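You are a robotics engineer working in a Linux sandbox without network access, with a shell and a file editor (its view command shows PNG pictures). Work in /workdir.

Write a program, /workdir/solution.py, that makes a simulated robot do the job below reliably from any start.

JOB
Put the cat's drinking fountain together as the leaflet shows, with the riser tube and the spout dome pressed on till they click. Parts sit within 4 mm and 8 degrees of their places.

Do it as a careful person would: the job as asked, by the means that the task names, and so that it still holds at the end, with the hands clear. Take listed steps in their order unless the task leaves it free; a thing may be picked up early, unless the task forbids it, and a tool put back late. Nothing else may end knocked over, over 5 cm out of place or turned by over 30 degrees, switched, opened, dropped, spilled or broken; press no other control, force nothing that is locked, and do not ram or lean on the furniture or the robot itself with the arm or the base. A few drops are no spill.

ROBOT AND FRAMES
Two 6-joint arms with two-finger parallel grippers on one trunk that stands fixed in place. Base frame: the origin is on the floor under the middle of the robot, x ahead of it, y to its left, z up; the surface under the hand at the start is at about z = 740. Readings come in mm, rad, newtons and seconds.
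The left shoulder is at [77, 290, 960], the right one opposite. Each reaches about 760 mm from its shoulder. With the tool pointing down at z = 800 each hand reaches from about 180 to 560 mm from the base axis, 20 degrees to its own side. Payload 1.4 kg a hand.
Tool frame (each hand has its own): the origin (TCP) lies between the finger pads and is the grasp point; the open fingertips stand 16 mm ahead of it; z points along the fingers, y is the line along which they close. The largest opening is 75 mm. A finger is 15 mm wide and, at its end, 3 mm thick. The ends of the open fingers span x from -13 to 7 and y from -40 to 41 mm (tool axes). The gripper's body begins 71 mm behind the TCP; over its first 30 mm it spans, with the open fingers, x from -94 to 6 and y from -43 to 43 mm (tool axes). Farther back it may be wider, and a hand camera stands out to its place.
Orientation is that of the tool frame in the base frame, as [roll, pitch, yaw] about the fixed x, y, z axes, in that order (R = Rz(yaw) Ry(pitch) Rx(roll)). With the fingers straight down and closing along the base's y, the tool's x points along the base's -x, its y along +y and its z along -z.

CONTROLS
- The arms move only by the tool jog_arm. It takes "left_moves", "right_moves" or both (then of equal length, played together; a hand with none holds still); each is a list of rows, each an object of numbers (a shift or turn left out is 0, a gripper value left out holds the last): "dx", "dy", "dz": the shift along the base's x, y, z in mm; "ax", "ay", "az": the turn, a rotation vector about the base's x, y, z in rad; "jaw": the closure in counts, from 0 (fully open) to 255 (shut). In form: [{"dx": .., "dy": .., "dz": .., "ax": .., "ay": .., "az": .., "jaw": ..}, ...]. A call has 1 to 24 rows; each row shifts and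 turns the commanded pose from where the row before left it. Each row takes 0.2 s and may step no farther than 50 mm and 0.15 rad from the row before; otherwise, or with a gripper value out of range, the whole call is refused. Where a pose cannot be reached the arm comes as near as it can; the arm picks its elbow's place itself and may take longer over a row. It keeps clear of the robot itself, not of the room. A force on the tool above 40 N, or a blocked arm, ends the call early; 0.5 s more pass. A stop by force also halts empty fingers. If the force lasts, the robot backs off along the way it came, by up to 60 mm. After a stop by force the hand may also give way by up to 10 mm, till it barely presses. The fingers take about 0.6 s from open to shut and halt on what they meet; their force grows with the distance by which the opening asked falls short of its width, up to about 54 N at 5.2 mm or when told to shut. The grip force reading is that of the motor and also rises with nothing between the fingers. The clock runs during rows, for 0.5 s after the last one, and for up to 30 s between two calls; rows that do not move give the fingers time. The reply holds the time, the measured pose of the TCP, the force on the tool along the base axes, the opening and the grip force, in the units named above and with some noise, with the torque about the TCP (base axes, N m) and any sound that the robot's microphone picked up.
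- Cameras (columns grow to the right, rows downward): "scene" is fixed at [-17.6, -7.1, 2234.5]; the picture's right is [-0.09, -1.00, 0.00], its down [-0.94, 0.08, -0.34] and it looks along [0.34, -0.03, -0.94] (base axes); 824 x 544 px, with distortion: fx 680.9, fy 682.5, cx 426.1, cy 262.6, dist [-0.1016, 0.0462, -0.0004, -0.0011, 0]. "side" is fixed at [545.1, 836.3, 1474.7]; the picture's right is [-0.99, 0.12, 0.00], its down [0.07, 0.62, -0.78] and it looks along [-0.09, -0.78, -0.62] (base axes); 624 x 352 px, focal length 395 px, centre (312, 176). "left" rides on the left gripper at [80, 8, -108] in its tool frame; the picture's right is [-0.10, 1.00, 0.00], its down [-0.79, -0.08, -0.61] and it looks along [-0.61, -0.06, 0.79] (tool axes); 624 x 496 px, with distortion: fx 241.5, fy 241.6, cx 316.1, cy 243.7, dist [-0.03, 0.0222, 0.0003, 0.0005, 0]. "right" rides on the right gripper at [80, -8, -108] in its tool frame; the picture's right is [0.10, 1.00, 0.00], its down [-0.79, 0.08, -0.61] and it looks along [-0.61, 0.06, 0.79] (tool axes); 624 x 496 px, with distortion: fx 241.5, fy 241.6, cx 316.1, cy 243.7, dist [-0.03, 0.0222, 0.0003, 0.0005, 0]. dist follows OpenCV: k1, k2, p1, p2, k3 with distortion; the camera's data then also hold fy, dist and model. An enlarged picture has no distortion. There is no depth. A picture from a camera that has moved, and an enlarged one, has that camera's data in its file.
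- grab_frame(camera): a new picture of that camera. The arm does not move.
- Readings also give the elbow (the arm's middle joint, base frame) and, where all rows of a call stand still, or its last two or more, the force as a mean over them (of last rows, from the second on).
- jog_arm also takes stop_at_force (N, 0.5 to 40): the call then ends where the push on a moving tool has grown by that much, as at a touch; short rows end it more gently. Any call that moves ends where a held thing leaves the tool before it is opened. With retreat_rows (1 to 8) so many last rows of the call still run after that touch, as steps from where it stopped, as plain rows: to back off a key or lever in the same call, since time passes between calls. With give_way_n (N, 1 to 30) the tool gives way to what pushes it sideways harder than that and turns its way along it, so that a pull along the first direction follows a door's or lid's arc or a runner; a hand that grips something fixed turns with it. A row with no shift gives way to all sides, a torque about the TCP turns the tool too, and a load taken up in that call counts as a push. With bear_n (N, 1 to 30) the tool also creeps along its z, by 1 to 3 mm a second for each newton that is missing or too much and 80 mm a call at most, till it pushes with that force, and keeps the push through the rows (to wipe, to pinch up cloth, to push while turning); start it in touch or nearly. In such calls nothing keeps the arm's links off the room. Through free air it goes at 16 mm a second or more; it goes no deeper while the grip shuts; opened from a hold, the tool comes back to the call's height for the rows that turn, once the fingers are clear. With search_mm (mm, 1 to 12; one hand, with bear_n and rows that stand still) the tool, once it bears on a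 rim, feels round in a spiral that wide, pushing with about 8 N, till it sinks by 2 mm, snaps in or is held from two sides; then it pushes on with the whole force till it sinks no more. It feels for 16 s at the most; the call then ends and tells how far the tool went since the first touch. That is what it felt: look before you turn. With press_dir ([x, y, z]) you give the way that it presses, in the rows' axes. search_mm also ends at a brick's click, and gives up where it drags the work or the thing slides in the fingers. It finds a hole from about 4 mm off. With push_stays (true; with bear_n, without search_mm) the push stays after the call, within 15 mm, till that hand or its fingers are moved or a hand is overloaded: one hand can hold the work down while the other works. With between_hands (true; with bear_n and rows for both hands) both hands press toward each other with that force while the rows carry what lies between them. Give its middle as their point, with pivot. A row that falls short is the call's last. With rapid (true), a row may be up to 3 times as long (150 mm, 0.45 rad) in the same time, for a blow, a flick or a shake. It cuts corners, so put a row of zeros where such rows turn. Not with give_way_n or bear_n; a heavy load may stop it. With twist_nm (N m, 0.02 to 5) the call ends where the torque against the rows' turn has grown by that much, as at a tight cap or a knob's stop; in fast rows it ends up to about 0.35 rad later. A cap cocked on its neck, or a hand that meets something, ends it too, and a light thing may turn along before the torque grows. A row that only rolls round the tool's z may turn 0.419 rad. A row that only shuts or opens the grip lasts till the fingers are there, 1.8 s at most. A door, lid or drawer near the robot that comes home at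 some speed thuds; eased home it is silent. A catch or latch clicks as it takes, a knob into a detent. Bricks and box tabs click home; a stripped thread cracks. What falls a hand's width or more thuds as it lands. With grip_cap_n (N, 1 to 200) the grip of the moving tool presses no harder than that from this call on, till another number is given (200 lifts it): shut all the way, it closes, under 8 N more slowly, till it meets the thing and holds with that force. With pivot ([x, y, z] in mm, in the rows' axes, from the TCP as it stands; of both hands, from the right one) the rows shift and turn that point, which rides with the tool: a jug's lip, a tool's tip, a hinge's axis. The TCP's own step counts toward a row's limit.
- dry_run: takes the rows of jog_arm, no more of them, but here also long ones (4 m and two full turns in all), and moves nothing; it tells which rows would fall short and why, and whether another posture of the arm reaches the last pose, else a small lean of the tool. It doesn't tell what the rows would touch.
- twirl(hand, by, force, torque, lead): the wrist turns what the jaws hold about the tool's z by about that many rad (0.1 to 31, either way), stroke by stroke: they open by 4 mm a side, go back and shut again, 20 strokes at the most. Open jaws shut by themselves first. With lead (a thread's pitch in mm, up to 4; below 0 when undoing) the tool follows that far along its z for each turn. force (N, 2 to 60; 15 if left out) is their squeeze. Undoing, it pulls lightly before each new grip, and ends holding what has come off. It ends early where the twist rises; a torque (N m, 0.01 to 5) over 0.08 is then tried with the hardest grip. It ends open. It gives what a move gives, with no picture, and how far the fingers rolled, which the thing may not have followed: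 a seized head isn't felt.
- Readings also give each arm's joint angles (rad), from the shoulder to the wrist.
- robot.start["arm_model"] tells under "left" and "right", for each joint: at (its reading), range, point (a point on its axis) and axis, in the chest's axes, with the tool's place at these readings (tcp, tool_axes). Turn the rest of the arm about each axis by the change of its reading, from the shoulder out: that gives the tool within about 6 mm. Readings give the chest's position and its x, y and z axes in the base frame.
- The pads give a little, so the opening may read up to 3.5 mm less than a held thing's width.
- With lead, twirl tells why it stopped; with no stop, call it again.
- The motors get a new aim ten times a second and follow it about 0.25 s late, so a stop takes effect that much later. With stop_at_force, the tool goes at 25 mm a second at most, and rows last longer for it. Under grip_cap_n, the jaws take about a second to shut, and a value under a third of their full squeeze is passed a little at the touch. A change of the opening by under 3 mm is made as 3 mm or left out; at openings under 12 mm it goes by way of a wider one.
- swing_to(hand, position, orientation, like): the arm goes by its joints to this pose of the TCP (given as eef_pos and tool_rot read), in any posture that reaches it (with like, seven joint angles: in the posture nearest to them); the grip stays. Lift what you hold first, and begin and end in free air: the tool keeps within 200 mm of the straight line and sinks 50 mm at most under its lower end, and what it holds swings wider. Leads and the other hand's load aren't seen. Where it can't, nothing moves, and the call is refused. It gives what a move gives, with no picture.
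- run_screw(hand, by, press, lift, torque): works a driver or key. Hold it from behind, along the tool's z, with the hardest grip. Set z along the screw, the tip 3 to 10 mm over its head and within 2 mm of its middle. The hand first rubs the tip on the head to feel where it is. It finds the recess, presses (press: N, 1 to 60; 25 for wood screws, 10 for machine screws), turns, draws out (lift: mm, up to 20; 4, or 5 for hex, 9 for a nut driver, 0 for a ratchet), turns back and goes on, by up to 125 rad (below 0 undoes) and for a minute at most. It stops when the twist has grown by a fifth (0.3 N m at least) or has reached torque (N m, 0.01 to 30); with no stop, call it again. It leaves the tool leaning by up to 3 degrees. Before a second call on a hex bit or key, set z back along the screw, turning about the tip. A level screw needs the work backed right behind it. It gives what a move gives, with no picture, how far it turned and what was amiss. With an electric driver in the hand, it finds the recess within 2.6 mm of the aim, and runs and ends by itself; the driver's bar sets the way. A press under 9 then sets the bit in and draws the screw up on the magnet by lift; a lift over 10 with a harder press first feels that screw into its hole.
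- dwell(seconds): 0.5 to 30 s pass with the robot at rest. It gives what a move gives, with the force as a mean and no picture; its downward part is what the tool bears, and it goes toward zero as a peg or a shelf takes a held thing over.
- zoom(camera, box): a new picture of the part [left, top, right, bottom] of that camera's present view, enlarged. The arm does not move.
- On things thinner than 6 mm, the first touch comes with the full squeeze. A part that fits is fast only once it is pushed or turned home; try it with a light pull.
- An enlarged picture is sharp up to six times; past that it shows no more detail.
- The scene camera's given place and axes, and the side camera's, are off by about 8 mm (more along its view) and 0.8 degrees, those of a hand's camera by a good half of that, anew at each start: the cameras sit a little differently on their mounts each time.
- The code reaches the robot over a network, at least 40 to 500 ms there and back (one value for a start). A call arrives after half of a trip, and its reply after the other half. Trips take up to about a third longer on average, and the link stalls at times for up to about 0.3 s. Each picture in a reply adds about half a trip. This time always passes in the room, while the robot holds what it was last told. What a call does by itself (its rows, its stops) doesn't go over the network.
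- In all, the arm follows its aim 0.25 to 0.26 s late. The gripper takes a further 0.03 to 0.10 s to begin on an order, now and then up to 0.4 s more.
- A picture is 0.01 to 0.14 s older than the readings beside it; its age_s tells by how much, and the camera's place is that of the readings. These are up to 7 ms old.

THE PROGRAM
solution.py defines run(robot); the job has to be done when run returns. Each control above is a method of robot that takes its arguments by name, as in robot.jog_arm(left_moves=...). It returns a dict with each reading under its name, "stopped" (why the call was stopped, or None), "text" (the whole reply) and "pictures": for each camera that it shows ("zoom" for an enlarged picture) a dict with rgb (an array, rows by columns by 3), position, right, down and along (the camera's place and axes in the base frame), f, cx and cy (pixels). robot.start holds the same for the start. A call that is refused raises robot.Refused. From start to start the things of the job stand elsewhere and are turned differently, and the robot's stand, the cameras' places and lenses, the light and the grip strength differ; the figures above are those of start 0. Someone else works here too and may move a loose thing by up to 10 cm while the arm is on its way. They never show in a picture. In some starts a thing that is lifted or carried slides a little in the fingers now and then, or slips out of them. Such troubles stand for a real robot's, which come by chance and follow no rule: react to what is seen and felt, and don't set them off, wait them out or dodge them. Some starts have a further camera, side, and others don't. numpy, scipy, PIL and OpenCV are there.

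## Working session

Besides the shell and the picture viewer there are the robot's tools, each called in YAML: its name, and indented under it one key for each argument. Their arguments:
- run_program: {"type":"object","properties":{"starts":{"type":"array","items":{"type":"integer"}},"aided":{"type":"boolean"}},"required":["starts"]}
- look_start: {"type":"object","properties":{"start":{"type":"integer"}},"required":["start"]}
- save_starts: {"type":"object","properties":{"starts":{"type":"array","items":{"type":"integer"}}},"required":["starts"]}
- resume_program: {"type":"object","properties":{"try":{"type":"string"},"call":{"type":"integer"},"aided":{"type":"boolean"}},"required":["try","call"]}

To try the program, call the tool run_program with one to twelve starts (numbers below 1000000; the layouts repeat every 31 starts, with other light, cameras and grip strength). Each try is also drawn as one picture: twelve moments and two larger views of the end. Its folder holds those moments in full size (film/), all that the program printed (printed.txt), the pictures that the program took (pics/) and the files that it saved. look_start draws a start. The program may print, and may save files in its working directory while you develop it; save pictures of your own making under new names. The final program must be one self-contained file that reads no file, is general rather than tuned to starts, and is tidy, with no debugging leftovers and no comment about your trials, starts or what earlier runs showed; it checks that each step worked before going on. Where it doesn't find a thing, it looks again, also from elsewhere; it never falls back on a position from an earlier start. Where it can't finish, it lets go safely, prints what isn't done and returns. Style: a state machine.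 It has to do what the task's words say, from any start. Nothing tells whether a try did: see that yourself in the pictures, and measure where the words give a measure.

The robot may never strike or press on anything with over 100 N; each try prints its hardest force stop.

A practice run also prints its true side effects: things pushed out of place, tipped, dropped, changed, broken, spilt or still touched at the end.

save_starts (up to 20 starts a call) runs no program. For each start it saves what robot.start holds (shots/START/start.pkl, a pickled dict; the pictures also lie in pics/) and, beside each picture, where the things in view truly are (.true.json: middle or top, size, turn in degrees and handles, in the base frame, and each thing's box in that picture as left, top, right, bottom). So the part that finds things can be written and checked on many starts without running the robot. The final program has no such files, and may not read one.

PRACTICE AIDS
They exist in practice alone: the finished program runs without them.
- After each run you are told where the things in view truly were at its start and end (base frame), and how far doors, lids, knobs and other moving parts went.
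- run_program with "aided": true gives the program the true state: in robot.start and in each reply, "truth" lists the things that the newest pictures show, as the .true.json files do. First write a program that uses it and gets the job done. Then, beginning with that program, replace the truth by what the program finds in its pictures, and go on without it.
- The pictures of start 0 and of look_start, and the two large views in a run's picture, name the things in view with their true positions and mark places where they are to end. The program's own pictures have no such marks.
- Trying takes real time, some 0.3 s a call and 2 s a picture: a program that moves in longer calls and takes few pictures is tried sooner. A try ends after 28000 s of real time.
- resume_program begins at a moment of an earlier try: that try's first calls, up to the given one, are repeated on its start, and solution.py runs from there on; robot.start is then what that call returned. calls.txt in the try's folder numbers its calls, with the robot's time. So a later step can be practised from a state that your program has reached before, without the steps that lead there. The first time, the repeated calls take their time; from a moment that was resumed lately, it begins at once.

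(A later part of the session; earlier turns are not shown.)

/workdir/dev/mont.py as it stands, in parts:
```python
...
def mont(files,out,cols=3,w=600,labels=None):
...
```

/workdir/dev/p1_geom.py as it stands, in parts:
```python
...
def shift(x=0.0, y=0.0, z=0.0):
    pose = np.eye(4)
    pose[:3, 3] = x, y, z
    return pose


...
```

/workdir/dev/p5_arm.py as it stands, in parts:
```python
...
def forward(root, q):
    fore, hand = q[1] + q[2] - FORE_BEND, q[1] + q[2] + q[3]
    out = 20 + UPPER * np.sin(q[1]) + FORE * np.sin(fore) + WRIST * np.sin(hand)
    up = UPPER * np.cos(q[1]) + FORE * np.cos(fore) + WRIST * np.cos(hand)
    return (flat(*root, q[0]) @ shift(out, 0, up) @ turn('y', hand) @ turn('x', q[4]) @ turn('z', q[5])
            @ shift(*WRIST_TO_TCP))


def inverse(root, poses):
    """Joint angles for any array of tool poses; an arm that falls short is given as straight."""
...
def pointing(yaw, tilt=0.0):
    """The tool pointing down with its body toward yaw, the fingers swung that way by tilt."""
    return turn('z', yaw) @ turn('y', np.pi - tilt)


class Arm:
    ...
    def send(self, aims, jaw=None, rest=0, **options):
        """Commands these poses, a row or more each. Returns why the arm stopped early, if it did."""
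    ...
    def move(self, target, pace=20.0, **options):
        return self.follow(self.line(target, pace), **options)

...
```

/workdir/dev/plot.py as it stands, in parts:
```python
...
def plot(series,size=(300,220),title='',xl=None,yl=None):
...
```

```bash
cd /workdir; cat dev/p5_arm.py; cat solution.py; cat dev/h.py dev/dbg.py dev/mont.py dev/plot.py
```

```text
# ---------------------------------------------------------------- the arms

UPPER, FORE, FORE_BEND, WRIST = 264.0, np.hypot(60, 245), np.arctan2(60, 245), 74.0
WRIST_TO_TCP = np.array([44.0, 0.0, 166.3])
JOINT_LOW = np.array([-2.0, -1.53, FORE_BEND + 0.12, -1.53, -1.53, -2.055])
JOINT_HIGH = np.array([2.0, 2.05, 3.05, 1.53, 1.53, 2.055])
JOINT_PLAY = np.array([0.0045, 0.014, 0.008, 0.0085, 0.0095, 0.0075])


def forward(root, q):
    fore, hand = q[1] + q[2] - FORE_BEND, q[1] + q[2] + q[3]
    out = 20 + UPPER * np.sin(q[1]) + FORE * np.sin(fore) + WRIST * np.sin(hand)
    up = UPPER * np.cos(q[1]) + FORE * np.cos(fore) + WRIST * np.cos(hand)
    return (flat(*root, q[0]) @ shift(out, 0, up) @ turn('y', hand) @ turn('x', q[4]) @ turn('z', q[5])
            @ shift(*WRIST_TO_TCP))


def inverse(root, poses):
    """Joint angles for any array of tool poses; an arm that falls short is given as straight."""
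    axes = poses[..., :3, :3]
    wrist = poses[..., :3, 3] - axes @ WRIST_TO_TCP - root
    swing = np.arctan2(wrist[..., 1], wrist[..., 0])
    c, s = np.cos(swing)[..., None], np.sin(swing)[..., None]
    ahead, aside = c * axes[..., 0, :] + s * axes[..., 1, :], c * axes[..., 1, :] - s * axes[..., 0, :]
    hand = np.arctan2(ahead[..., 2], axes[..., 2, 2]) % (2 * np.pi)
    out = np.hypot(wrist[..., 0], wrist[..., 1]) - 20 - WRIST * np.sin(hand)
    up = wrist[..., 2] - WRIST * np.cos(hand)
    bend = np.arccos(np.clip((out ** 2 + up ** 2 - UPPER ** 2 - FORE ** 2) / (2 * UPPER * FORE), -1, 1))
    upper = np.arctan2(out, up) - np.arctan2(FORE * np.sin(bend), UPPER + FORE * np.cos(bend))
    return np.stack([swing, upper, bend + FORE_BEND, hand - upper - bend - FORE_BEND,
                     -np.arcsin(np.clip(aside[..., 2], -1, 1)), np.arctan2(aside[..., 0], aside[..., 1])], -1)


def joint_room(q):
    """How far (rad) the nearest joint is from its end."""
    return np.minimum(q - JOINT_LOW, JOINT_HIGH - q).min(-1)


def pointing(yaw, tilt=0.0):
    """The tool pointing down with its body toward yaw, the fingers swung that way by tilt."""
    return turn('z', yaw) @ turn('y', np.pi - tilt)


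class Arm:
    """One arm. Poses given to it and by it are true ones: the readings put right by the error
    that the hand camera has shown. Commands make up for the play that friction gives each joint."""

    def __init__(self, robot, side):
        self.robot, self.side = robot, side
        self.sign = 1 if side == 'left' else -1
        self.root = np.array(robot.start['arm_model'][side]['point'][0], float) * (1, 1, 0)
        self.root += robot.start['chest position']
        self.error = np.zeros(6)
        self.sag = np.zeros(6)
        self.way = np.zeros(6)
        self.travel = 0.0
        self.held, self.grip, self.grip_cov = None, None, None
        self.q = None
        self.note(robot.start)
        self.aim = self.read
        self.lens = robot.start['pictures'][side]
        self.stated_mount = inv(self.read) @ camera_pose(self.lens)
        self.mount = self.stated_mount

    def note(self, reply):
        read = shift(*reply[self.side + '_eef_pos'])
        read[:3, :3] = Rotation.from_euler('xyz', reply[self.side + '_tool_rot']).as_matrix()
        self.set_reading(read)
        self.opening = reply[self.side + '_opening']
        self.force = np.array(reply[self.side + '_wrist_force'])
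        self.reply = reply

    def set_reading(self, read):
        q = inverse(self.root, read)
        if self.q is not None:
            self.travel += norm((q - self.q) * (400, 400, 300, 240, 170, 80))
        self.read, self.q = read, q

    def error_axes(self, swing):
        return np.kron(np.eye(2), turn('z', swing)[:3, :3])

    @property
    def pose(self):
        return nudge(self.read, self.error_axes(self.q[0]) @ self.error)

    def joints(self, poses):
        """The joint readings at which the tool truly stands at these poses."""
        wrist = poses[..., :3, 3] - poses[..., :3, :3] @ WRIST_TO_TCP - self.root
        swing = np.arctan2(wrist[..., 1], wrist[..., 0])
        around = Rotation.from_rotvec(swing.reshape(-1, 1) * (0, 0, 1)).as_matrix().reshape(*swing.shape, 3, 3)
        undo = cv2.Rodrigues(-self.error[3:])[0]
        read = poses.copy()
        read[..., :3, :3] = around @ undo @ np.swapaxes(around, -1, -2) @ poses[..., :3, :3]
        read[..., :3, 3] -= around @ self.error[:3]
        return inverse(self.root, read)

    def send(self, aims, jaw=None, rest=0, **options):
        """Commands these poses, a row or more each. Returns why the arm stopped early, if it did."""
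        rows, last = [], self.aim
        for aim in aims:
            step = between(last, aim)
            count = int(max(norm(step[:3]) / 48, norm(step[3:]) / 0.145)) + 1
            rows += [dict(zip(('dx', 'dy', 'dz', 'ax', 'ay', 'az'), (step / count).tolist()))] * count
            last = aim
        rows += [{'dx': 0.0}] * max(rest, not rows)
        if jaw is not None:
            rows[0] = dict(rows[0], jaw=int(round(np.clip(255 * (1 - jaw / WIDEST), 0, 255))))
        for first in range(0, len(rows), 24):
            self.note(self.robot.jog_arm(**{self.side + '_moves': rows[first:first + 24]}, **options))
            if self.reply['stopped']:
                self.aim, self.way = self.read, np.zeros(6)
                return self.reply['stopped']
        self.aim = last
        return None

    def follow(self, path, **options):
        """Moves through a list of joint readings, one row each."""
        aims, last, way, before = [], self.q, self.way.copy(), self.q
        for q in path:
            moving = np.abs(q - last) > 0.002
            way = np.where(moving, np.sign(q - last), way)
            last = np.where(moving, q, last)
            aims.append(forward(self.root, np.clip(q + self.sag + way * JOINT_PLAY, JOINT_LOW - 0.004, JOINT_HIGH + 0.004)))
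        stopped = self.send(aims, **options)
        if not stopped:
            self.way = way
            lag = inverse(self.root, self.aim) - self.q - way * JOINT_PLAY
            slid = np.abs(self.q - before) > 0.012
            self.sag += 0.6 * slid * (np.clip(lag, -0.05, 0.05) - self.sag)
        return stopped

    def line(self, target, pace):
        """Joint readings along the straight way to a true pose, gently begun and ended."""
        start = self.pose
        step = between(start, target)
        count = int(max(norm(step[:3]) / pace, norm(step[3:]) / (0.004 * pace)) * 1.25) + 1
        return self.joints(np.array([nudge(start, step * k) for k in eased(count)]))

    def move(self, target, pace=20.0, **options):
        return self.follow(self.line(target, pace), **options)

    def slopes(self, point):
        """How a point (tool's frame) and the tool's turn answer to each joint."""
        here = forward(self.root, self.q) @ shift(*point)
        return np.array([between(here, forward(self.root, self.q + 1e-4 * unit) @ shift(*point))
                         for unit in np.eye(6)]).T / 1e-4

    def miss(self, target, point):
        return between(self.pose @ shift(*point), target @ shift(*point))

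    def settle(self, target, point=(0, 0, TIP), within=(0.4, 0.4, 1.0, 0.7, 0.7, 0.5), tries=6):
        """Small corrections until that point of the tool is at its target within (mm, degrees)."""
        allowed = np.array(within) * (1, 1, 1, *rad([1, 1, 1]))
        for _ in range(tries):
            miss = self.miss(target, point)
            if (np.abs(miss) < allowed).all():
                return True
            if self.creep(miss, point, allowed):
                break
        return bool((np.abs(self.miss(target, point)) < allowed).all())

    def creep(self, miss, point, allowed):
        """One small correction, made with the joints that answer most finely."""
        slopes = self.slopes(point) / allowed[:, None]
        reluctance = np.diag(1 / np.array([0.006, 0.004, 0.004, 0.012, 0.012, 0.02]) ** 2)
        need = np.linalg.solve(slopes.T @ slopes + reluctance / max(1, norm(miss / allowed) / 2) ** 2,
                               slopes.T @ (miss / allowed))
        need *= norm(slopes * need, axis=0) > 0.25
        way = np.where(need != 0, np.sign(need), self.way)
        lead = inverse(self.root, self.aim) - self.q
        turning = (way != self.way) & (need != 0)
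        wanted = self.sag + 0.6 * way * JOINT_PLAY
        lead = np.where(turning & ((wanted - lead) * way > 0), wanted, lead)
        self.way = way
        return self.send([forward(self.root, self.q + lead + need)])


def eased(count):
    """Fractions of a way, one a row, that start and end slowly."""
    speed = np.minimum(np.minimum(np.arange(1, count + 1), np.arange(count, 0, -1)), 2.5)
    return np.cumsum(speed) / speed.sum()


exec(open('/workdir/dev/h.py').read())
import time
def run(robot):
    rng=np.random.default_rng(0);t0=time.time()
    for side,c in(('left',(430,100,900)),('right',(400,-150,900))):
        a=Arm(robot,side);pt=(0,0,35)
        for k in range(6):
            T=shift(*(c+rng.uniform(-30,30,3)))@pointing(rng.uniform(-1.2,1.2)+(-.5 if side=='left' else .4),0.2)
            a.move(T);out=[]
            for i in range(5):
                m=a.miss(T,pt);out.append('%.1f/%.1f/%.1f'%(norm(m[:2]),m[2],deg(norm(m[3:]))))
                a.settle(T,pt,(.3,.3,1,.7,.7,.5),1)
            m=a.miss(T,pt);print(side,' '.join(out),'->',m[:3],deg(m[3:]),'sag',1000*a.sag)
            out=[]
            for i in range(8):
                T=shift(0,0,-2.5)@T
                a.creep(a.miss(T,pt),pt,np.array([.3,.3,1,.012,.012,.009]));m=a.miss(T,pt);out.append('%.1f/%.1f'%(norm(m[:2]),m[2]))
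            print('   down',' '.join(out))
        a.move(shift(300,a.sign*300,950)@pointing(0))
    print(time.time()-t0)
exec(open('/workdir/dev/dbg.py').read().replace('__file__',"'/workdir/dev/dbg.py'"))
def rpose(r,h):
    T=shift(*r[h+'_eef_pos']);T[:3,:3]=Rotation.from_euler('xyz',r[h+'_tool_rot']).as_matrix();return T
import os,pickle,glob,json
from PIL import Image
D=os.path.dirname(os.path.abspath(__file__))
for _f in sorted(glob.glob(D+'/p[0-9]*.py')): exec(compile(open(_f).read(),_f,'exec'))
import sys; sys.path.insert(0,D)
from mont import mont
np.set_printoptions(precision=2,suppress=True,linewidth=170)
SHORT={'fountain tank':'tank','fountain pump':'pump','foam block':'foam','pump cover':'cover','filter deck':'deck','carbon filter':'filter','drinking plate':'plate','riser tube':'riser','spout dome':'dome','drying stand':'stand','leaflet':'leaflet'}
def tpose(t): return flat(t['centre'][0],t['centre'][1],t['foot_top_z'][0],rad(t['yaw']))
def overlay(view,items,screen=None,img=None,k=1):
    im=view.rgb.copy() if img is None else img
    if k!=1: im=cv2.resize(im,None,fx=k,fy=k,interpolation=cv2.INTER_CUBIC)
    for n,(sh,T) in enumerate(items):
        sc=[apply(o[1],o[0].faces) for m,o in enumerate(items) if m!=n]+([screen] if screen is not None else [])
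        e=Edges(view,sh,T,np.concatenate(sc) if sc else None,5000)
        for u in (e.place(T)[0]+0.5)*k-0.5: cv2.circle(im,tuple(np.round(u*16).astype(int)),14,[(255,0,255),(255,0,0),(0,255,0),(0,255,255)][n%4],-1,cv2.LINE_AA,4)
    return im
def rectify(view,T,z,hx,hy,k=5,at=(0,0),grid=10):
    X,Y=np.meshgrid(np.arange(-hx,hx,1/k)+at[0],-np.arange(-hy,hy,1/k)+at[1])
    u=view.project(apply(T,np.dstack([X,Y,np.full(X.shape,z)]))).astype(np.float32)
    im=cv2.remap(view.rgb,u[...,0],u[...,1],cv2.INTER_CUBIC)
    for gx in range(-200,201,grid):
        for gy in range(-200,201,grid):
            c=(int((gx-at[0]+hx)*k),int((hy-gy+at[1])*k));cv2.circle(im,c,2 if gx==0 or gy==0 else 1,(255,0,0),-1)
    return im
import sys
from PIL import Image, ImageDraw
def mont(files,out,cols=3,w=600,labels=None):
    ims=[Image.open(f).convert('RGB') if isinstance(f,str) else Image.fromarray(f) for f in files]
    ims=[i.resize((w,int(i.height*w/i.width)),Image.LANCZOS) for i in ims]
    h=max(i.height for i in ims)
    rows=(len(ims)+cols-1)//cols
    M=Image.new('RGB',(cols*w,rows*h))
    d=ImageDraw.Draw(M)
    for k,i in enumerate(ims):
        M.paste(i,((k%cols)*w,(k//cols)*h))
        lab=labels[k] if labels else (files[k][-32:] if isinstance(files[k],str) else str(k))
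        d.text(((k%cols)*w+3,(k//cols)*h+3),lab,fill=(255,0,0))
    M.save(out)
if __name__=='__main__':
    mont(sys.argv[4:],sys.argv[1],int(sys.argv[2]),int(sys.argv[3]))
import numpy as np, cv2
def plot(series,size=(300,220),title='',xl=None,yl=None):
    im=np.full((size[1],size[0],3),255,np.uint8)
    X=np.concatenate([s[0] for s in series]);Y=np.concatenate([s[1] for s in series])
    xl=xl or (X.min(),X.max()+1e-9);yl=yl or (Y.min(),Y.max()+1e-9)
    f=lambda x,y:(int(10+(x-xl[0])/(xl[1]-xl[0])*(size[0]-20)),int(size[1]-10-(y-yl[0])/(yl[1]-yl[0])*(size[1]-30)))
    cv2.line(im,f(xl[0],0),f(xl[1],0),(200,200,200))
    for s,c in zip(series,[(255,0,0),(0,0,255),(0,150,0),(0,0,0),(200,0,200),(0,180,180)]):
        P=[f(*p) for p in zip(*s)]
        for a,b in zip(P,P[1:]): cv2.line(im,a,b,c)
        for a in P: cv2.circle(im,a,2,c,-1)
    cv2.putText(im,f'{title} y[{yl[0]:.0f},{yl[1]:.0f}]',(5,12),0,0.4,(0,0,0))
    return im
```

View /workdir/start0/pics/000_scene.png

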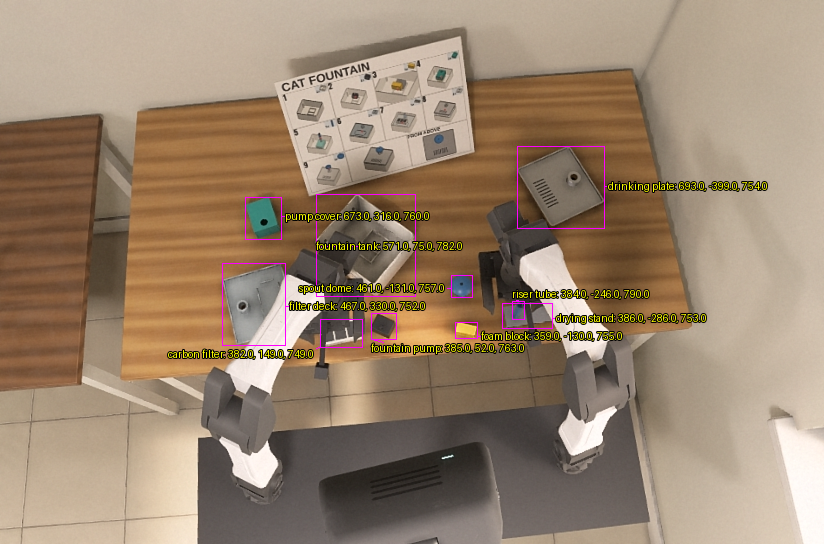

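```bash
cd /workdir; ls runs runs/005_start18 runs/005_start18/pics | head -100; cat dev/drv.py dev/lay.py dev/fing2.py; ls shots/18 shots/18/pics; cat shots/18/pics/000_scene.true.json | head -60
```

```text
runs:
001_start0
003_start18
004_start18
004_start5
005_start18
006_start6
007_start6
008_start18
009_start15
010_start12
010_start18

runs/005_start18:
calls.txt
film
film.png
log.pkl
pics
printed.txt
solution.py

runs/005_start18/pics:
000_left.json
000_left.png
000_right.json
000_right.png
000_scene.json
000_scene.png
000_side.json
000_side.png
004_scene.json
004_scene.png
005_zoom.json
005_zoom.png
006_zoom.json
006_zoom.png
007_zoom.json
007_zoom.png
008_zoom.json
008_zoom.png
009_zoom.json
009_zoom.png
010_zoom.json
010_zoom.png
011_zoom.json
011_zoom.png
012_zoom.json
012_zoom.png
013_zoom.json
013_zoom.png
014_side.json
014_side.png
015_zoom.json
015_zoom.png
016_zoom.json
016_zoom.png
017_zoom.json
017_zoom.png
018_zoom.json
018_zoom.png
019_zoom.json
019_zoom.png
020_zoom.json
020_zoom.png
021_zoom.json
021_zoom.png
022_zoom.json
022_zoom.png
023_zoom.json
023_zoom.png
028_left.json
028_left.png
029_zoom.json
029_zoom.png
034_left.json
034_left.png
035_zoom.json
035_zoom.png
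040_left.json
040_left.png
041_zoom.json
041_zoom.png
046_left.json
046_left.png
047_zoom.json
047_zoom.png
053_left.json
053_left.png
054_zoom.json
054_zoom.png
059_left.json
059_left.png
060_zoom.json
060_zoom.png
065_left.json
065_left.png
066_zoom.json
066_zoom.png
071_left.json
from kin import *
import pickle
class Drv:
    def __init__(s,robot):
        s.robot=robot;s.r=robot.start;s.c={h:list(pose(s.r,h)) for h in('left','right')};s.log=[]
        s.truth={t['name']:t for t in s.r.get('truth',[])}
    def mv(s,h,p,R=None,step=45,extra=0,jaw=None,**kw):
        c=s.c[h];R=c[1] if R is None else R;p=np.array(p,float)
        qa,qb=ik(h,*c),ik(h,p,R)
        n=int(max(1,np.ceil(np.linalg.norm(p-c[0])/step*1.2),np.ceil(np.abs(qb-qa).sum()/0.14)))
        rows=[];P=c
        for k in range(1,n+1):
            Q=fk(h,qa+(qb-qa)*k/n);Q=(c[0]+(p-c[0])*k/n,Q[1] if k<n else R)
            rows.append(dict(zip(('dx','dy','dz','ax','ay','az'),map(float,np.r_[Q[0]-P[0],Rot.from_matrix(Q[1]@P[1].T).as_rotvec()]))));P=Q
        if jaw is not None: rows[0]['jaw']=jaw
        rows+=[{'dx':0}]*extra
        for k in range(0,len(rows),24): s.r=s.robot.jog_arm(**{h+'_moves':rows[k:k+24]},**kw)
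        if s.r['stopped']: print('STOP',s.r['stopped'])
        s.c[h]=[p,R];return s.r
    def shot(s,cam,box=None,tag=''):
        r=s.robot.grab_frame(camera=cam) if box is None else s.robot.zoom(camera=cam,box=[int(b) for b in box])
        pic=list(r['pictures'].values())[0]
        for t in r.get('truth',[]): s.truth[t['name']]=t
        s.log.append(dict(cam=cam,tag=tag,pic=pic,box=box,read={k:v for k,v in s.r.items() if k not in('pictures','text')},truth=dict(s.truth)))
        return pic
    def save(s): pickle.dump(s.log,open('log.pkl','wb'))
def corners(t):
    h=np.array(t['size'])/2
    return np.array([[a,b,c] for a in(-1,1) for b in(-1,1) for c in(-1,1)])*h@rz(np.radians(t['yaw'])).T+t['centre']
def proj(pic,P):
    X=(P-pic['position'])@np.array([pic['right'],pic['down'],pic['along']]).T
    return X[:,:2]/X[:,2:]*pic['f']+[pic['cx'],pic['cy']]
def boxof(pic,P,m):
    u=proj(pic,P);H,W=pic['rgb'].shape[:2]
    return np.clip(np.r_[u.min(0)-m,u.max(0)+m],0,[W,H,W,H])
import json,pickle,numpy as np,glob
for s in range(20):
    st=pickle.load(open(f'shots/{s}/start.pkl','rb'))
    T={}
    for f in glob.glob(f'shots/{s}/pics/*.true.json'):
        for t in json.load(open(f))['things']: T[t['name']]=t
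    print(s,'cams',{k:(np.round(v['position']).tolist(),round(v['f'])) for k,v in st['pictures'].items() if k in('scene','side')},'L',st['left_eef_pos'],'R',st['right_eef_pos'],'chest',st['chest position'], st['chest axes'][0])
    print('    ',' '.join(f"{n.split()[-1]}({t['centre'][0]:.0f},{t['centre'][1]:.0f},{t['foot_top_z'][0]:.0f}|{t['yaw']:.0f})" for n,t in sorted(T.items())))
    if s==0: sz={n:t['size'] for n,t in T.items()}
    for n,t in T.items():
        if t['size']!=sz.get(n): print('   SIZE',n,t['size'])
exec(open('/workdir/dev/fing.py').read().split("if __name__")[0])
P0=dict(a0=-6.,a1=4.,ay=2.5,t0=-11.,t1=5.,ty=4.,b0=-18.,b1=5.,bi=0.3,by=5.5,c0=-39.,c1=6.,ci=1.5,cy=12.,d0=-60.,d1=7.,di=2.5,dy=21.,e0=-80.,e1=7.,ei=3.,ey=26.)
def rings(p): return [(-66,-92,p['e1'],p['ei'],p['ey'],p['ey']),(-54,p['e0'],p['e1'],p['ei'],p['ey'],p['ey']*.9),(-40,p['d0'],p['d1'],p['di'],p['dy'],p['dy']*.8),(-20,p['c0'],p['c1'],p['ci'],p['cy'],p['cy']*.8),(0,p['b0'],p['b1'],p['bi'],p['by'],p['by']*.9),(10,p['t0'],p['t1'],0,p['ty'],p['ty']),(16,p['a0'],p['a1'],0,p['ay'],p['ay'])]
RACK=Shape([loft([(52,70,0,-100),(52,70,0,-61)],(-42,0),1)])
G=[]
for h in('left','right'):
    ls=[l for l in L if l['tag']=='fing' and l['cam']==h and l['box'] is not None][:4]
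    G.append(dict(v=[(View(l['pic'],inv(rpose(l['read'],h))@camera_pose(l['pic'])),l['read'][h+'_opening']) for l in ls],s=[4.5]*3+[.008]*3,oc=1,w=1))
for l in [l for l in L if 0]:
    G.append(dict(v=[(View(l['pic'],inv(rpose(l['read'],'left'))@camera_pose(l['pic'])),75.)],s=[10]*3+[.05]*3,oc=0,w=1))
for s in range(20):
    st=pickle.load(open(f'/workdir/shots/{s}/start.pkl','rb'))
    for h in('left','right'): G.append(dict(v=[(View(st['pictures'][h],inv(rpose(st,h))@camera_pose(st['pictures'][h])),75.)],s=[4.5]*3+[.008]*3,oc=1,w=.5))
par=dict(P0);keys=list(par)
for g in G: g['T']=slide(g['v'][0][0],hand(par,75.),np.eye(4),14 if g['oc'] else 25,[(RACK,np.eye(4))]*g['oc'])[0][1]
for it,w in enumerate([6,5,4,3,3,2.5,2,2,1.5,1.5,1.2,1,1]):
    cache={}
    def get(o):
        if o not in cache:
            sh=hand(par,o);dS=[]
            for k in keys:
                for e in(0.01,-0.01):
                    s2=hand({**par,k:par[k]+e},o)
                    if s2.points.shape==sh.points.shape and np.abs(s2.points-sh.points).max()<0.2: dS.append((s2.points-sh.points)/e);break
                else: dS.append(sh.points*0)
            cache[o]=sh,dS
        return cache[o]
    H=np.eye(len(keys))/9;gg=np.array([P0[k]-par[k] for k in keys])/9
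    for g in G:
        for rep in range(3):
            St=np.diag(1/np.array(g['s'])**2);A=St.copy();b=-St@between(np.eye(4),g['T']);B=0;C=0;c=0
            for v,o in g['v']:
                sh,dS=get(o);e=Edges(v,sh,g['T'],[(RACK,g['T'])]*g['oc'],3000);ww=w if v.focal>300 else max(w/2.5,.8)
                nr,off,tr=e.nearest(g['T'],0,ww);J=e.slopes(g['T'],nr);tr=tr/ww**2*g['w']/4*(e.points[:,2]>-57)
                Jp=np.stack([np.einsum('ij,ij->i',d[e.index]@g['T'][:3,:3].T,J[:,:3]) for d in dS],1)
                A+=J.T@(J*tr[:,None]);b+=J.T@(tr*off);B=B+J.T@(Jp*tr[:,None]);C=C+Jp.T@(Jp*tr[:,None]);c=c+Jp.T@(tr*off)
            g['T']=nudge(g['T'],np.linalg.solve(A,b))
        H+=C-B.T@np.linalg.solve(A,B);gg+=c-B.T@np.linalg.solve(A,b)
    d=np.linalg.solve(H,gg)
    for k,x in zip(keys,d): par[k]+=x*1.3
print({k:round(float(x),1) for k,x in par.items()})
E=np.array([between(np.eye(4),g['T']) for g in G]);E[:,3:]=deg(E[:,3:]);print(E[:4]);print(E[4::2].mean(0),E[5::2].mean(0),E[4:].std(0))
ims=[overlay(G[i]['v'][j][0],[(hand(par,G[i]['v'][j][1]),G[i]['T'])],[(RACK,G[i]['T'])]*G[i]['oc']) for i,j in((0,0),(0,2),(1,1),(1,3))]
mont(ims,'/tmp/a.png',3,600)
shots/18:
pics
start.pkl

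shots/18/pics:
000_left.json
000_left.png
000_left.true.json
000_right.json
000_right.png
000_right.true.json
000_scene.json
000_scene.png
000_scene.true.json
000_side.json
000_side.png
000_side.true.json
{"time_s": 0.0, "things": [{"name": "fountain tank", "centre": [418.0, 46.0, 782.0], "size": [170.0, 150.0, 85.0], "yaw": -6.0, "tilt": 0, "foot_top_z": [740.0, 825.0], "box": [417, 209, 514, 314]}, {"name": "fountain pump", "centre": [263.0, 89.0, 763.0], "size": [44.0, 36.0, 46.0], "yaw": 64.0, "tilt": 0, "foot_top_z": [740.0, 786.0], "box": [436, 187, 457, 208]}, {"name": "foam block", "centre": [401.0, 217.0, 755.0], "size": [44.0, 22.0, 30.0], "yaw": -34.0, "tilt": 0, "foot_top_z": [740.0, 770.0], "box": [519, 212, 532, 235]}, {"name": "pump cover", "centre": [507.0, 228.0, 760.0], "size": [58.0, 76.0, 40.0], "yaw": -149.0, "tilt": 0, "foot_top_z": [740.0, 780.0], "box": [534, 238, 577, 284]}, {"name": "filter deck", "centre": [420.0, 402.0, 752.0], "size": [161.0, 141.0, 24.0], "yaw": -125.0, "tilt": 0, "foot_top_z": [740.0, 764.0], "box": [562, 163, 634, 228]}, {"name": "carbon filter", "centre": [256.0, 244.0, 749.0], "size": [90.0, 46.0, 18.0], "yaw": -164.0, "tilt": 0, "foot_top_z": [740.0, 758.0], "box": [482, 146, 524, 187]}, {"name": "drinking plate", "centre": [450.0, -341.0, 754.0], "size": [170.0, 150.0, 27.0], "yaw": -62.0, "tilt": 0, "foot_top_z": [740.0, 767.0], "box": [260, 313, 363, 418]}, {"name": "riser tube", "centre": [256.0, -257.0, 790.0], "size": [16.0, 16.0, 85.0], "yaw": -114.0, "tilt": 0, "foot_top_z": [748.0, 833.0], "box": [296, 254, 310, 272]}, {"name": "spout dome", "centre": [414.0, -118.0, 757.0], "size": [50.0, 50.0, 34.0], "yaw": 105.0, "tilt": 0, "foot_top_z": [740.0, 774.0], "box": [385, 287, 409, 311]}, {"name": "drying stand",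 "centre": [240.0, -294.0, 753.0], "size": [130.0, 50.0, 26.0], "yaw": -114.0, "tilt": 0, "foot_top_z": [740.0, 766.0], "box": [259, 256, 319, 284]}]}
```

```bash
cd /workdir; ls runs/009_start15 runs/008_start18; cat runs/009_start15/solution.py; cat runs/010_start18/printed.txt | head -60; python dev/lay.py | cut -c1-420 | grep -v cams
```

```text
runs/008_start18:
calls.txt
film
film.png
pics
printed.txt
solution.py

runs/009_start15:
calls.txt
film
film.png
pics
printed.txt
solution.py
import sys; sys.path.insert(0,'/workdir/dev')
from drv import *
def run(robot):
    d=Drv(robot);h='right'
    d.mv(h,[460,-150,900],down(90),jaw=255)
    d.mv(h,[460,-150,825]);d.mv(h,[335,-150,825],step=10);d.mv(h,[345,-150,825]);d.mv(h,[345,-150,900]);d.mv(h,[300,-300,950],down(0))
left 3.5/-0.3/0.6 0.2/-0.2/0.2 0.2/-0.2/0.2 0.2/-0.2/0.2 0.2/-0.2/0.2 -> [-0.01 -0.21 -0.22] [-0.17  0.04 -0.05] sag [-0.91 -1.56  3.15  4.2  -1.25 -1.75]
   down 2.5/-0.5 0.1/-2.7 2.3/2.0 0.5/-0.8 1.9/-0.9 1.3/-1.2 0.4/-0.7 0.7/0.1
left 2.2/3.0/0.9 1.4/-1.1/0.3 0.9/-0.1/0.4 0.9/-0.3/0.2 2.3/1.1/0.6 -> [ 1.51 -0.25  0.64] [-0.18 -0.35 -0.03] sag [-1.19 -7.12  5.25 -1.19 -1.   -0.2 ]
   down 0.3/0.9 0.6/-0.7 0.1/-3.0 1.9/-2.6 0.5/2.3 0.3/-0.3 0.7/-2.4 0.4/0.3
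left 1.5/-1.7/0.4 1.2/0.1/0.6 1.5/0.2/0.2 0.5/-0.2/0.3 0.9/-0.5/0.4 -> [0.69 0.34 0.04] [0.07 0.08 0.16] sag [-1.76 -4.28  5.25 -0.38  2.06  0.92]
   down 1.1/0.5 1.2/-0.6 1.0/-1.3 1.2/-0.9 1.1/0.8 1.6/-0.4 1.7/-1.2 1.2/0.3
left 0.5/-0.4/0.5 4.0/0.4/0.8 2.3/1.5/0.5 0.6/0.7/0.2 0.5/0.7/0.2 -> [ 0.1  -0.5   0.59] [-0.03 -0.1  -0.03] sag [-3.29 -0.03 -1.13  3.1  -1.83 -4.02]
   down 0.5/-1.1 0.7/-2.9 1.1/2.0 2.1/0.3 0.2/-0.9 0.8/-2.9 1.1/1.3 1.5/0.1
left 2.4/2.9/0.6 1.5/-0.7/0.3 2.1/0.1/0.4 1.9/0.2/0.3 1.7/-0.3/0.3 -> [-0.1   1.44 -0.54] [0.04 0.19 0.33] sag [-3.97 -2.35 -3.88  2.15 -1.31 -3.19]
   down 0.9/-2.3 0.3/-1.6 0.1/-1.5 0.5/0.5 0.2/-1.0 0.5/-0.1 0.5/-0.5 1.4/2.1
left 0.8/-0.2/0.2 2.2/0.2/0.2 0.4/-0.5/0.2 0.8/0.5/0.1 1.9/-2.4/0.4 -> [ 0.22 -0.6  -1.86] [-0.1  -0.04 -0.03] sag [-3.72 -0.49 -6.4   4.2  -2.98 -2.97]
   down 1.2/-0.5 0.3/-1.1 1.1/-2.0 1.5/1.9 1.0/-1.6 1.9/-2.1 1.5/1.3 1.3/-0.4
right 1.4/1.4/0.1 1.1/1.3/0.4 0.6/1.3/0.3 0.8/0.4/0.5 0.4/0.0/0.2 -> [ 0.23 -1.31 -1.67] [-0.05  0.2  -0.22] sag [ 0.63 -3.82  2.    1.47  0.83  1.62]
   down 0.7/-1.9 1.5/-0.4 0.5/0.6 0.7/-0.3 0.9/1.4 1.1/-0.1 1.3/-1.1 0.8/-0.9
right 1.5/1.4/0.5 1.6/0.8/0.3 0.5/0.4/0.2 0.7/0.4/0.2 1.7/-0.6/0.4 -> [-0.82  2.04  0.9 ] [ 0.19  0.08 -0.03] sag [ 0.63 -6.69  3.07 -1.28  2.39  1.39]
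   down 0.9/-1.0 1.3/-0.7 0.6/-1.2 0.8/-2.0 1.2/-0.3 1.6/0.9 0.3/-0.4 0.1/-1.0
right 1.3/-0.0/0.3 1.7/-0.2/0.3 2.4/0.2/0.3 1.4/-0.2/0.2 1.1/0.1/0.2 -> [ 0.27  0.31 -0.11] [0.04 0.23 0.01] sag [ 2.24 -5.68  1.6   1.66  1.9   0.76]
   down 2.2/-1.6 0.2/0.9 0.2/-1.5 1.1/-1.2 1.9/0.9 1.8/-0.7 0.5/-0.2 1.0/-1.5
right 1.3/0.7/0.3 1.8/-1.1/0.4 1.3/-0.7/0.2 0.2/-0.4/0.1 0.2/-0.4/0.1 -> [-0.18  0.02 -0.36] [-0.09  0.05  0.05] sag [ 2.24 -3.96 -2.61  4.08  0.16  3.33]
   down 0.6/-1.4 0.5/-1.7 1.3/-0.5 0.9/0.6 0.9/0.6 1.0/-0.6 1.5/-1.4 1.3/-0.3
right 1.8/-1.1/0.2 2.5/0.3/0.3 0.8/-0.0/0.2 1.5/0.0/0.3 1.7/0.4/0.3 -> [0.49 0.3  0.78] [-0.03 -0.17  0.07] sag [ 0.05 -3.22 -0.88  1.34  0.16  2.69]
   down 1.0/-1.0 1.2/-2.2 1.7/0.7 0.5/-1.0 0.6/-1.0 0.8/0.2 1.1/-0.1 0.8/-0.1
right 1.8/2.7/0.3 2.0/2.0/0.3 1.4/1.4/0.3 0.7/0.6/0.1 1.6/-0.6/0.4 -> [0.77 0.4  0.44] [ 0.15  0.05 -0.02] sag [ 2.01 -3.22 -0.88  4.61  1.09  5.28]
   down 1.5/-1.1 0.6/-0.5 1.9/-1.7 0.6/0.5 1.4/0.5 1.5/-1.4 0.9/-0.8 1.3/-0.8
157.379896402359
     filter(382,149,740|-83) plate(693,-399,740|-159) stand(386,-286,740|-86) deck(467,330,740|12) block(359,-130,740|-108) pump(385,52,740|60) tank(571,75,740|-133) cover(673,316,740|105) tube(384,-246,748|-86) dome(461,-131,740|174)
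     filter(311,465,740|156) plate(578,-257,740|-23) stand(392,-244,740|-86) deck(492,451,740|105) block(485,-5,740|-71) pump(401,134,740|-84) tank(556,135,740|-83) cover(578,-79,740|-127) tube(389,-204,748|-86) dome(350,-392,740|1)
     filter(440,381,740|-33) plate(606,-109,740|47) stand(377,-85,740|-90) deck(564,537,740|-21) block(448,-57,740|128) pump(539,318,740|-91) tank(476,165,740|134) cover(666,325,740|35) tube(377,-45,748|-90) dome(559,-284,740|-97)
     filter(282,459,740|44) plate(479,-203,740|-122) stand(292,-269,740|-117) deck(463,494,740|-143) block(239,74,740|-39) pump(257,218,740|101) tank(473,61,740|55) leaflet(726,-22,740|-90) cover(390,252,740|160) tube(310,-233,748|-117) dome(267,-147,740|162)
   SIZE leaflet [420.0, 193.0, 265.0]
     filter(417,277,740|65) plate(671,-119,740|23) stand(440,-135,740|-78) deck(472,518,740|18) block(614,52,740|125) pump(658,232,740|-137) tank(469,126,740|-179) cover(541,271,740|-112) tube(431,-96,748|-78) dome(499,-190,725|-162)
     filter(378,393,740|-73) plate(722,-290,740|-33) stand(451,-268,740|-97) deck(520,329,740|-172) block(580,183,740|-119) pump(417,499,740|-24) tank(592,33,740|85) cover(420,88,740|-9) tube(456,-229,748|-97) dome(425,-127,740|71)
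     filter(378,571,740|-174) plate(619,-219,740|106) stand(398,-252,740|-111) deck(531,376,740|155) block(416,215,740|-98) pump(282,197,740|-6) tank(408,69,740|176) cover(337,427,740|165) tube(412,-215,748|-111) dome(309,-207,740|87)
     filter(419,467,740|19) plate(681,-278,740|168) stand(373,-304,740|-92) deck(501,308,740|109) block(517,-128,740|129) pump(369,82,740|84) tank(516,81,740|-107) cover(336,358,740|-111) tube(375,-264,748|-92) dome(415,-78,740|-74)
     filter(303,206,740|-129) plate(500,-366,740|80) stand(316,-378,740|-74) deck(439,379,740|156) block(417,-212,740|-41) pump(263,392,740|23) tank(424,-28,740|-100) cover(466,135,740|74) tube(305,-340,748|-74) dome(285,-54,740|128)
     filter(247,141,740|-148) plate(496,-133,740|-176) stand(247,-242,740|-70) deck(354,409,740|-96) block(232,-76,740|75) pump(308,273,740|126) tank(465,95,740|-31) leaflet(705,126,740|-90) cover(442,263,740|5) tube(234,-205,748|-70) dome(342,-237,740|-159)
   SIZE leaflet [420.0, 193.0, 265.0]
     filter(544,409,740|75) plate(578,-227,740|173) stand(326,-155,740|-122) deck(345,473,740|2) block(353,102,740|74) pump(263,177,740|112) tank(485,60,740|171) cover(526,205,740|-63) tube(347,-121,748|-122) dome(374,-330,740|-150)
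     filter(298,254,740|131) plate(530,-381,740|135) stand(308,-383,740|-60) deck(511,372,740|-55) block(335,5,740|31) pump(468,0,740|-155) tank(480,-133,740|9) cover(466,175,740|1) tube(288,-348,748|-60) dome(315,-253,740|-172)
     filter(307,432,740|52) plate(540,-260,740|-166) stand(380,-158,740|-93) deck(498,476,740|165) block(400,209,740|-39) pump(304,81,740|-69) tank(489,59,740|-153) cover(515,266,740|-136) tube(382,-118,748|-93) dome(354,-307,740|-105)
     filter(364,-129,740|-108) plate(542,-331,740|5) stand(365,-336,740|-96) deck(449,291,740|-3) block(443,-165,740|89) pump(349,131,740|89) tank(521,-35,740|11) cover(642,207,740|-121) tube(369,-296,748|-96) dome(477,-457,740|-89)
     filter(464,235,740|50) plate(601,-401,740|164) stand(376,-336,740|-121) deck(655,321,740|128) block(334,-119,740|95) pump(322,33,740|7) tank(483,32,740|60) cover(333,239,740|-158) tube(396,-301,748|-121) dome(434,-137,740|49)
     filter(454,339,740|-23) plate(582,-426,740|-19) stand(393,-340,740|-72) deck(582,152,740|174) block(431,28,740|-50) pump(680,-61,740|-146) tank(506,-109,740|-164) cover(410,187,740|-115) tube(381,-302,748|-72) dome(411,-466,740|-58)
     filter(372,444,740|-92) plate(558,-169,740|96) stand(335,-274,740|-86) deck(675,430,740|93) block(435,-174,740|-2) pump(387,184,740|-126) tank(479,51,740|173) cover(535,205,740|120) tube(332,-234,748|-86) dome(422,-330,740|85)
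     filter(348,220,740|-19) plate(524,-197,740|-5) stand(385,-267,740|-96) deck(568,243,740|-3) block(378,16,740|-24) pump(588,387,740|65) tank(582,53,740|1) cover(395,114,740|58) tube(389,-227,748|-96) dome(302,-251,740|-66)
     filter(256,244,740|-164) plate(450,-341,740|-62) stand(240,-294,740|-114) deck(420,402,740|-125) block(401,217,740|-34) pump(263,89,740|64) tank(418,46,740|-6) cover(507,228,740|-149) tube(256,-257,748|-114) dome(414,-118,740|105)
     filter(369,453,740|-77) plate(490,-230,740|-19) stand(281,-257,740|-127) deck(516,202,740|171) block(388,145,740|-98) pump(321,228,740|-158) tank(459,16,740|4) cover(279,-20,740|-93) tube(305,-225,748|-127) dome(265,-313,748|-107)
```

```bash
cd /workdir; cat > solution.py <<'E'
exec(open('/workdir/dev/h.py').read())
def run(robot):
    a=Arm(robot,'left');L=[]
    T=shift(430,100,880)@pointing(-0.4,0.1)
    a.move(T);q0=inverse(a.root,a.aim)
    def go(qs,tag,rest=0):
        a.send([forward(a.root,q) for q in qs],rest=rest);L.append((tag,qs[-1].copy(),a.q.copy(),a.force.copy(),a.reply['time'],np.array(a.reply['left_joint angles'])))
    s=np.array([1,1,-1,1,1,1.])
    q=q0.copy()
    for d,n in((1,22),(-1,26),(1,26)):
        for k in range(n):
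            q=q+d*0.002*s;go([q],'stair')
    for k in range(4): go([q],'wait',rest=5)
    rng=np.random.default_rng(1)
    for k in range(14):
        q=q0+rng.uniform(-.02,.02,6)
        go([q+JOINT_PLAY*f for f in(1.6,-1.4,1.25,-1.15,1.05,-1,0.9,0)],'dither')
    for k in range(14):
        q0k=q;q=q+0.02*s*(1 if k<7 else -1)
        go([q0k+(q-q0k)*f for f in np.linspace(0,1,9)[1:]],'slow')
    pickle.dump(L,open('log.pkl','wb'))
E
```

```text
(no output)
```

run_program:
  starts: [18]

```text
start 18: the program ran to its end; ended at 137 s after 107 calls; force stops 0; side effects: none; picture: runs/011_start18/film.png
truly, at the start (base frame, mm): fountain tank middle [418.0, 46.0, 782.0], turned -6.0 degrees; fountain pump middle [263.0, 89.0, 763.0], turned 64.0 degrees; foam block middle [401.0, 217.0, 755.0], turned -34.0 degrees; pump cover middle [507.0, 228.0, 760.0], turned -149.0 degrees; filter deck middle [420.0, 402.0, 752.0], turned -125.0 degrees; carbon filter middle [256.0, 244.0, 749.0], turned -164.0 degrees; drinking plate middle [450.0, -341.0, 754.0], turned -62.0 degrees; riser tube middle [256.0, -257.0, 790.0], turned -114.0 degrees; spout dome middle [414.0, -118.0, 757.0], turned 105.0 degrees; drying stand middle [240.0, -294.0, 753.0], turned -114.0 degrees
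truly, at the end (base frame, mm): fountain tank middle [418.0, 46.0, 782.0], turned -6.0 degrees; fountain pump middle [263.0, 89.0, 763.0], turned 64.0 degrees; foam block middle [401.0, 217.0, 755.0], turned -34.0 degrees; pump cover middle [507.0, 228.0, 760.0], turned -149.0 degrees; filter deck middle [420.0, 402.0, 752.0], turned -125.0 degrees; carbon filter middle [256.0, 244.0, 749.0], turned -164.0 degrees; drinking plate middle [450.0, -341.0, 754.0], turned -62.0 degrees; riser tube middle [256.0, -257.0, 790.0], turned -114.0 degrees; spout dome middle [414.0, -118.0, 757.0], turned 105.0 degrees; leaflet middle [714.0, -8.0, 873.0], turned -81.0 degrees; drying stand middle [240.0, -294.0, 753.0], turned -114.0 degrees
```

```bash
cd /workdir; cat > /tmp/a.py <<'E'
exec(open('/workdir/dev/h.py').read())
from plot import plot
L=pickle.load(open('runs/011_start18/log.pkl','rb'))
S=[l for l in L if l[0] in('stair','wait')]
c=np.array([l[1] for l in S]);m=np.array([l[2] for l in S])
ims=[]
for j in range(6):
    x=(c[:,j]-c[0,j])*1000;y=(m[:,j]-c[0,j])*1000
    ims.append(plot([(x[:22],y[:22]),(x[21:48],y[21:48]),(x[47:],y[47:])],(500,380),'J%d'%(j+1)))
mont(ims,'/tmp/a.png',3,500)
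for t in('wait','dither','slow'):
    print(t);print(np.array([(l[2]-l[1])*1000 for l in L if l[0]==t]).round(1))
print(np.diff([l[4] for l in L]).round(2))
E
python /tmp/a.py
```

```text
wait
[[ -1.4 -12.6   7.   -7.6  -8.7  -0.2]
 [ -1.1 -12.4   6.6  -7.5  -8.6   0.1]
 [ -1.2 -14.7  10.2 -10.9  -8.7   0. ]
 [ -1.1 -14.2   9.5 -10.6  -8.7   0.1]]
dither
[[ 2.  10.7 -0.2  4.8  5.3  3.9]
 [ 4.5  3.3  6.2  3.8  3.8  5.6]
 [ 2.2 -2.   2.7  2.1  4.7  6.8]
 [ 3.1  2.3  4.8  5.   2.9  4.5]
 [ 2.8 -0.1 -0.2  6.9  6.   5.8]
 [ 3.1  7.8  4.5  5.  -3.8  2.5]
 [ 4.4 -1.   5.6 -0.1 -0.1  3.4]
 [ 4.7  5.8 -0.5  6.9  5.2  8.6]
 [ 3.4 -3.6  6.7  0.7  5.7  2.6]
 [ 2.2  3.2  0.3  1.3  0.6  8.4]
 [ 1.3  7.3  0.1  6.1  2.8  6.5]
 [ 1.7  0.7  6.3  1.1  7.3  4.3]
 [ 2.9  7.   2.8  5.   3.6  3.4]
 [ 3.   2.5  1.6  4.8  2.   3. ]]
slow
[[ -3.4 -16.5  16.7 -11.7  -9.9  -3.4]
 [ -3.3 -11.7   9.7  -8.7  -9.9   0.5]
 [ -3.5 -15.4  15.7 -12.1  -8.2  -1.7]
 [ -4.6 -10.3   7.  -10.7 -10.1  -4.9]
 [ -2.8 -12.3   9.8  -8.9  -9.7  -5.1]
 [ -7.7 -16.7  11.7 -15.5 -14.9  -9.9]
 [ -3.6  -6.6   0.9  -4.1  -8.2  -6.5]
 [  5.5  11.4  -7.8   8.9   8.9   8.5]
 [  6.5  20.7  -2.5   9.2  15.7   8.4]
 [  5.6  22.   -4.    8.8  15.4   7.4]
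 [  4.3  18.6  -0.3   6.1  14.2   8.9]
 [  6.8  21.6  -3.1  13.1  15.6  11.5]
 [  4.3  17.5   2.1   6.   11.4   7. ]
 [  7.4  23.9  -9.1  14.2  15.4  12.3]]
[0.8 0.9 0.8 0.9 0.8 0.9 0.8 0.9 0.8 0.9 0.8 0.9 0.8 0.9 0.8 0.8 0.9 0.8 0.9 0.8 0.9 0.8 0.9 0.8 0.9 0.8 0.9 0.8 0.9 0.8 0.8 0.9 0.8 0.9 0.8 0.9 0.8 0.9 0.8 0.9 0.8 0.9
 0.8 0.9 0.8 0.8 0.9 0.8 0.9 0.8 0.9 0.8 0.9 0.8 0.9 0.8 0.9 0.8 0.9 0.8 0.9 0.8 0.9 0.8 0.8 0.9 0.8 0.9 0.8 0.9 0.8 0.9 0.8 1.9 1.8 1.9 1.8 2.3 2.2 2.3 2.2 2.3 2.2 2.3
 2.4 2.3 2.2 2.2 2.3 2.2 2.3 2.2 2.3 2.6 2.3 2.2 2.3 2.2 2.3 2.2 2.3 2.3 2.2 2.3 2.2]
```

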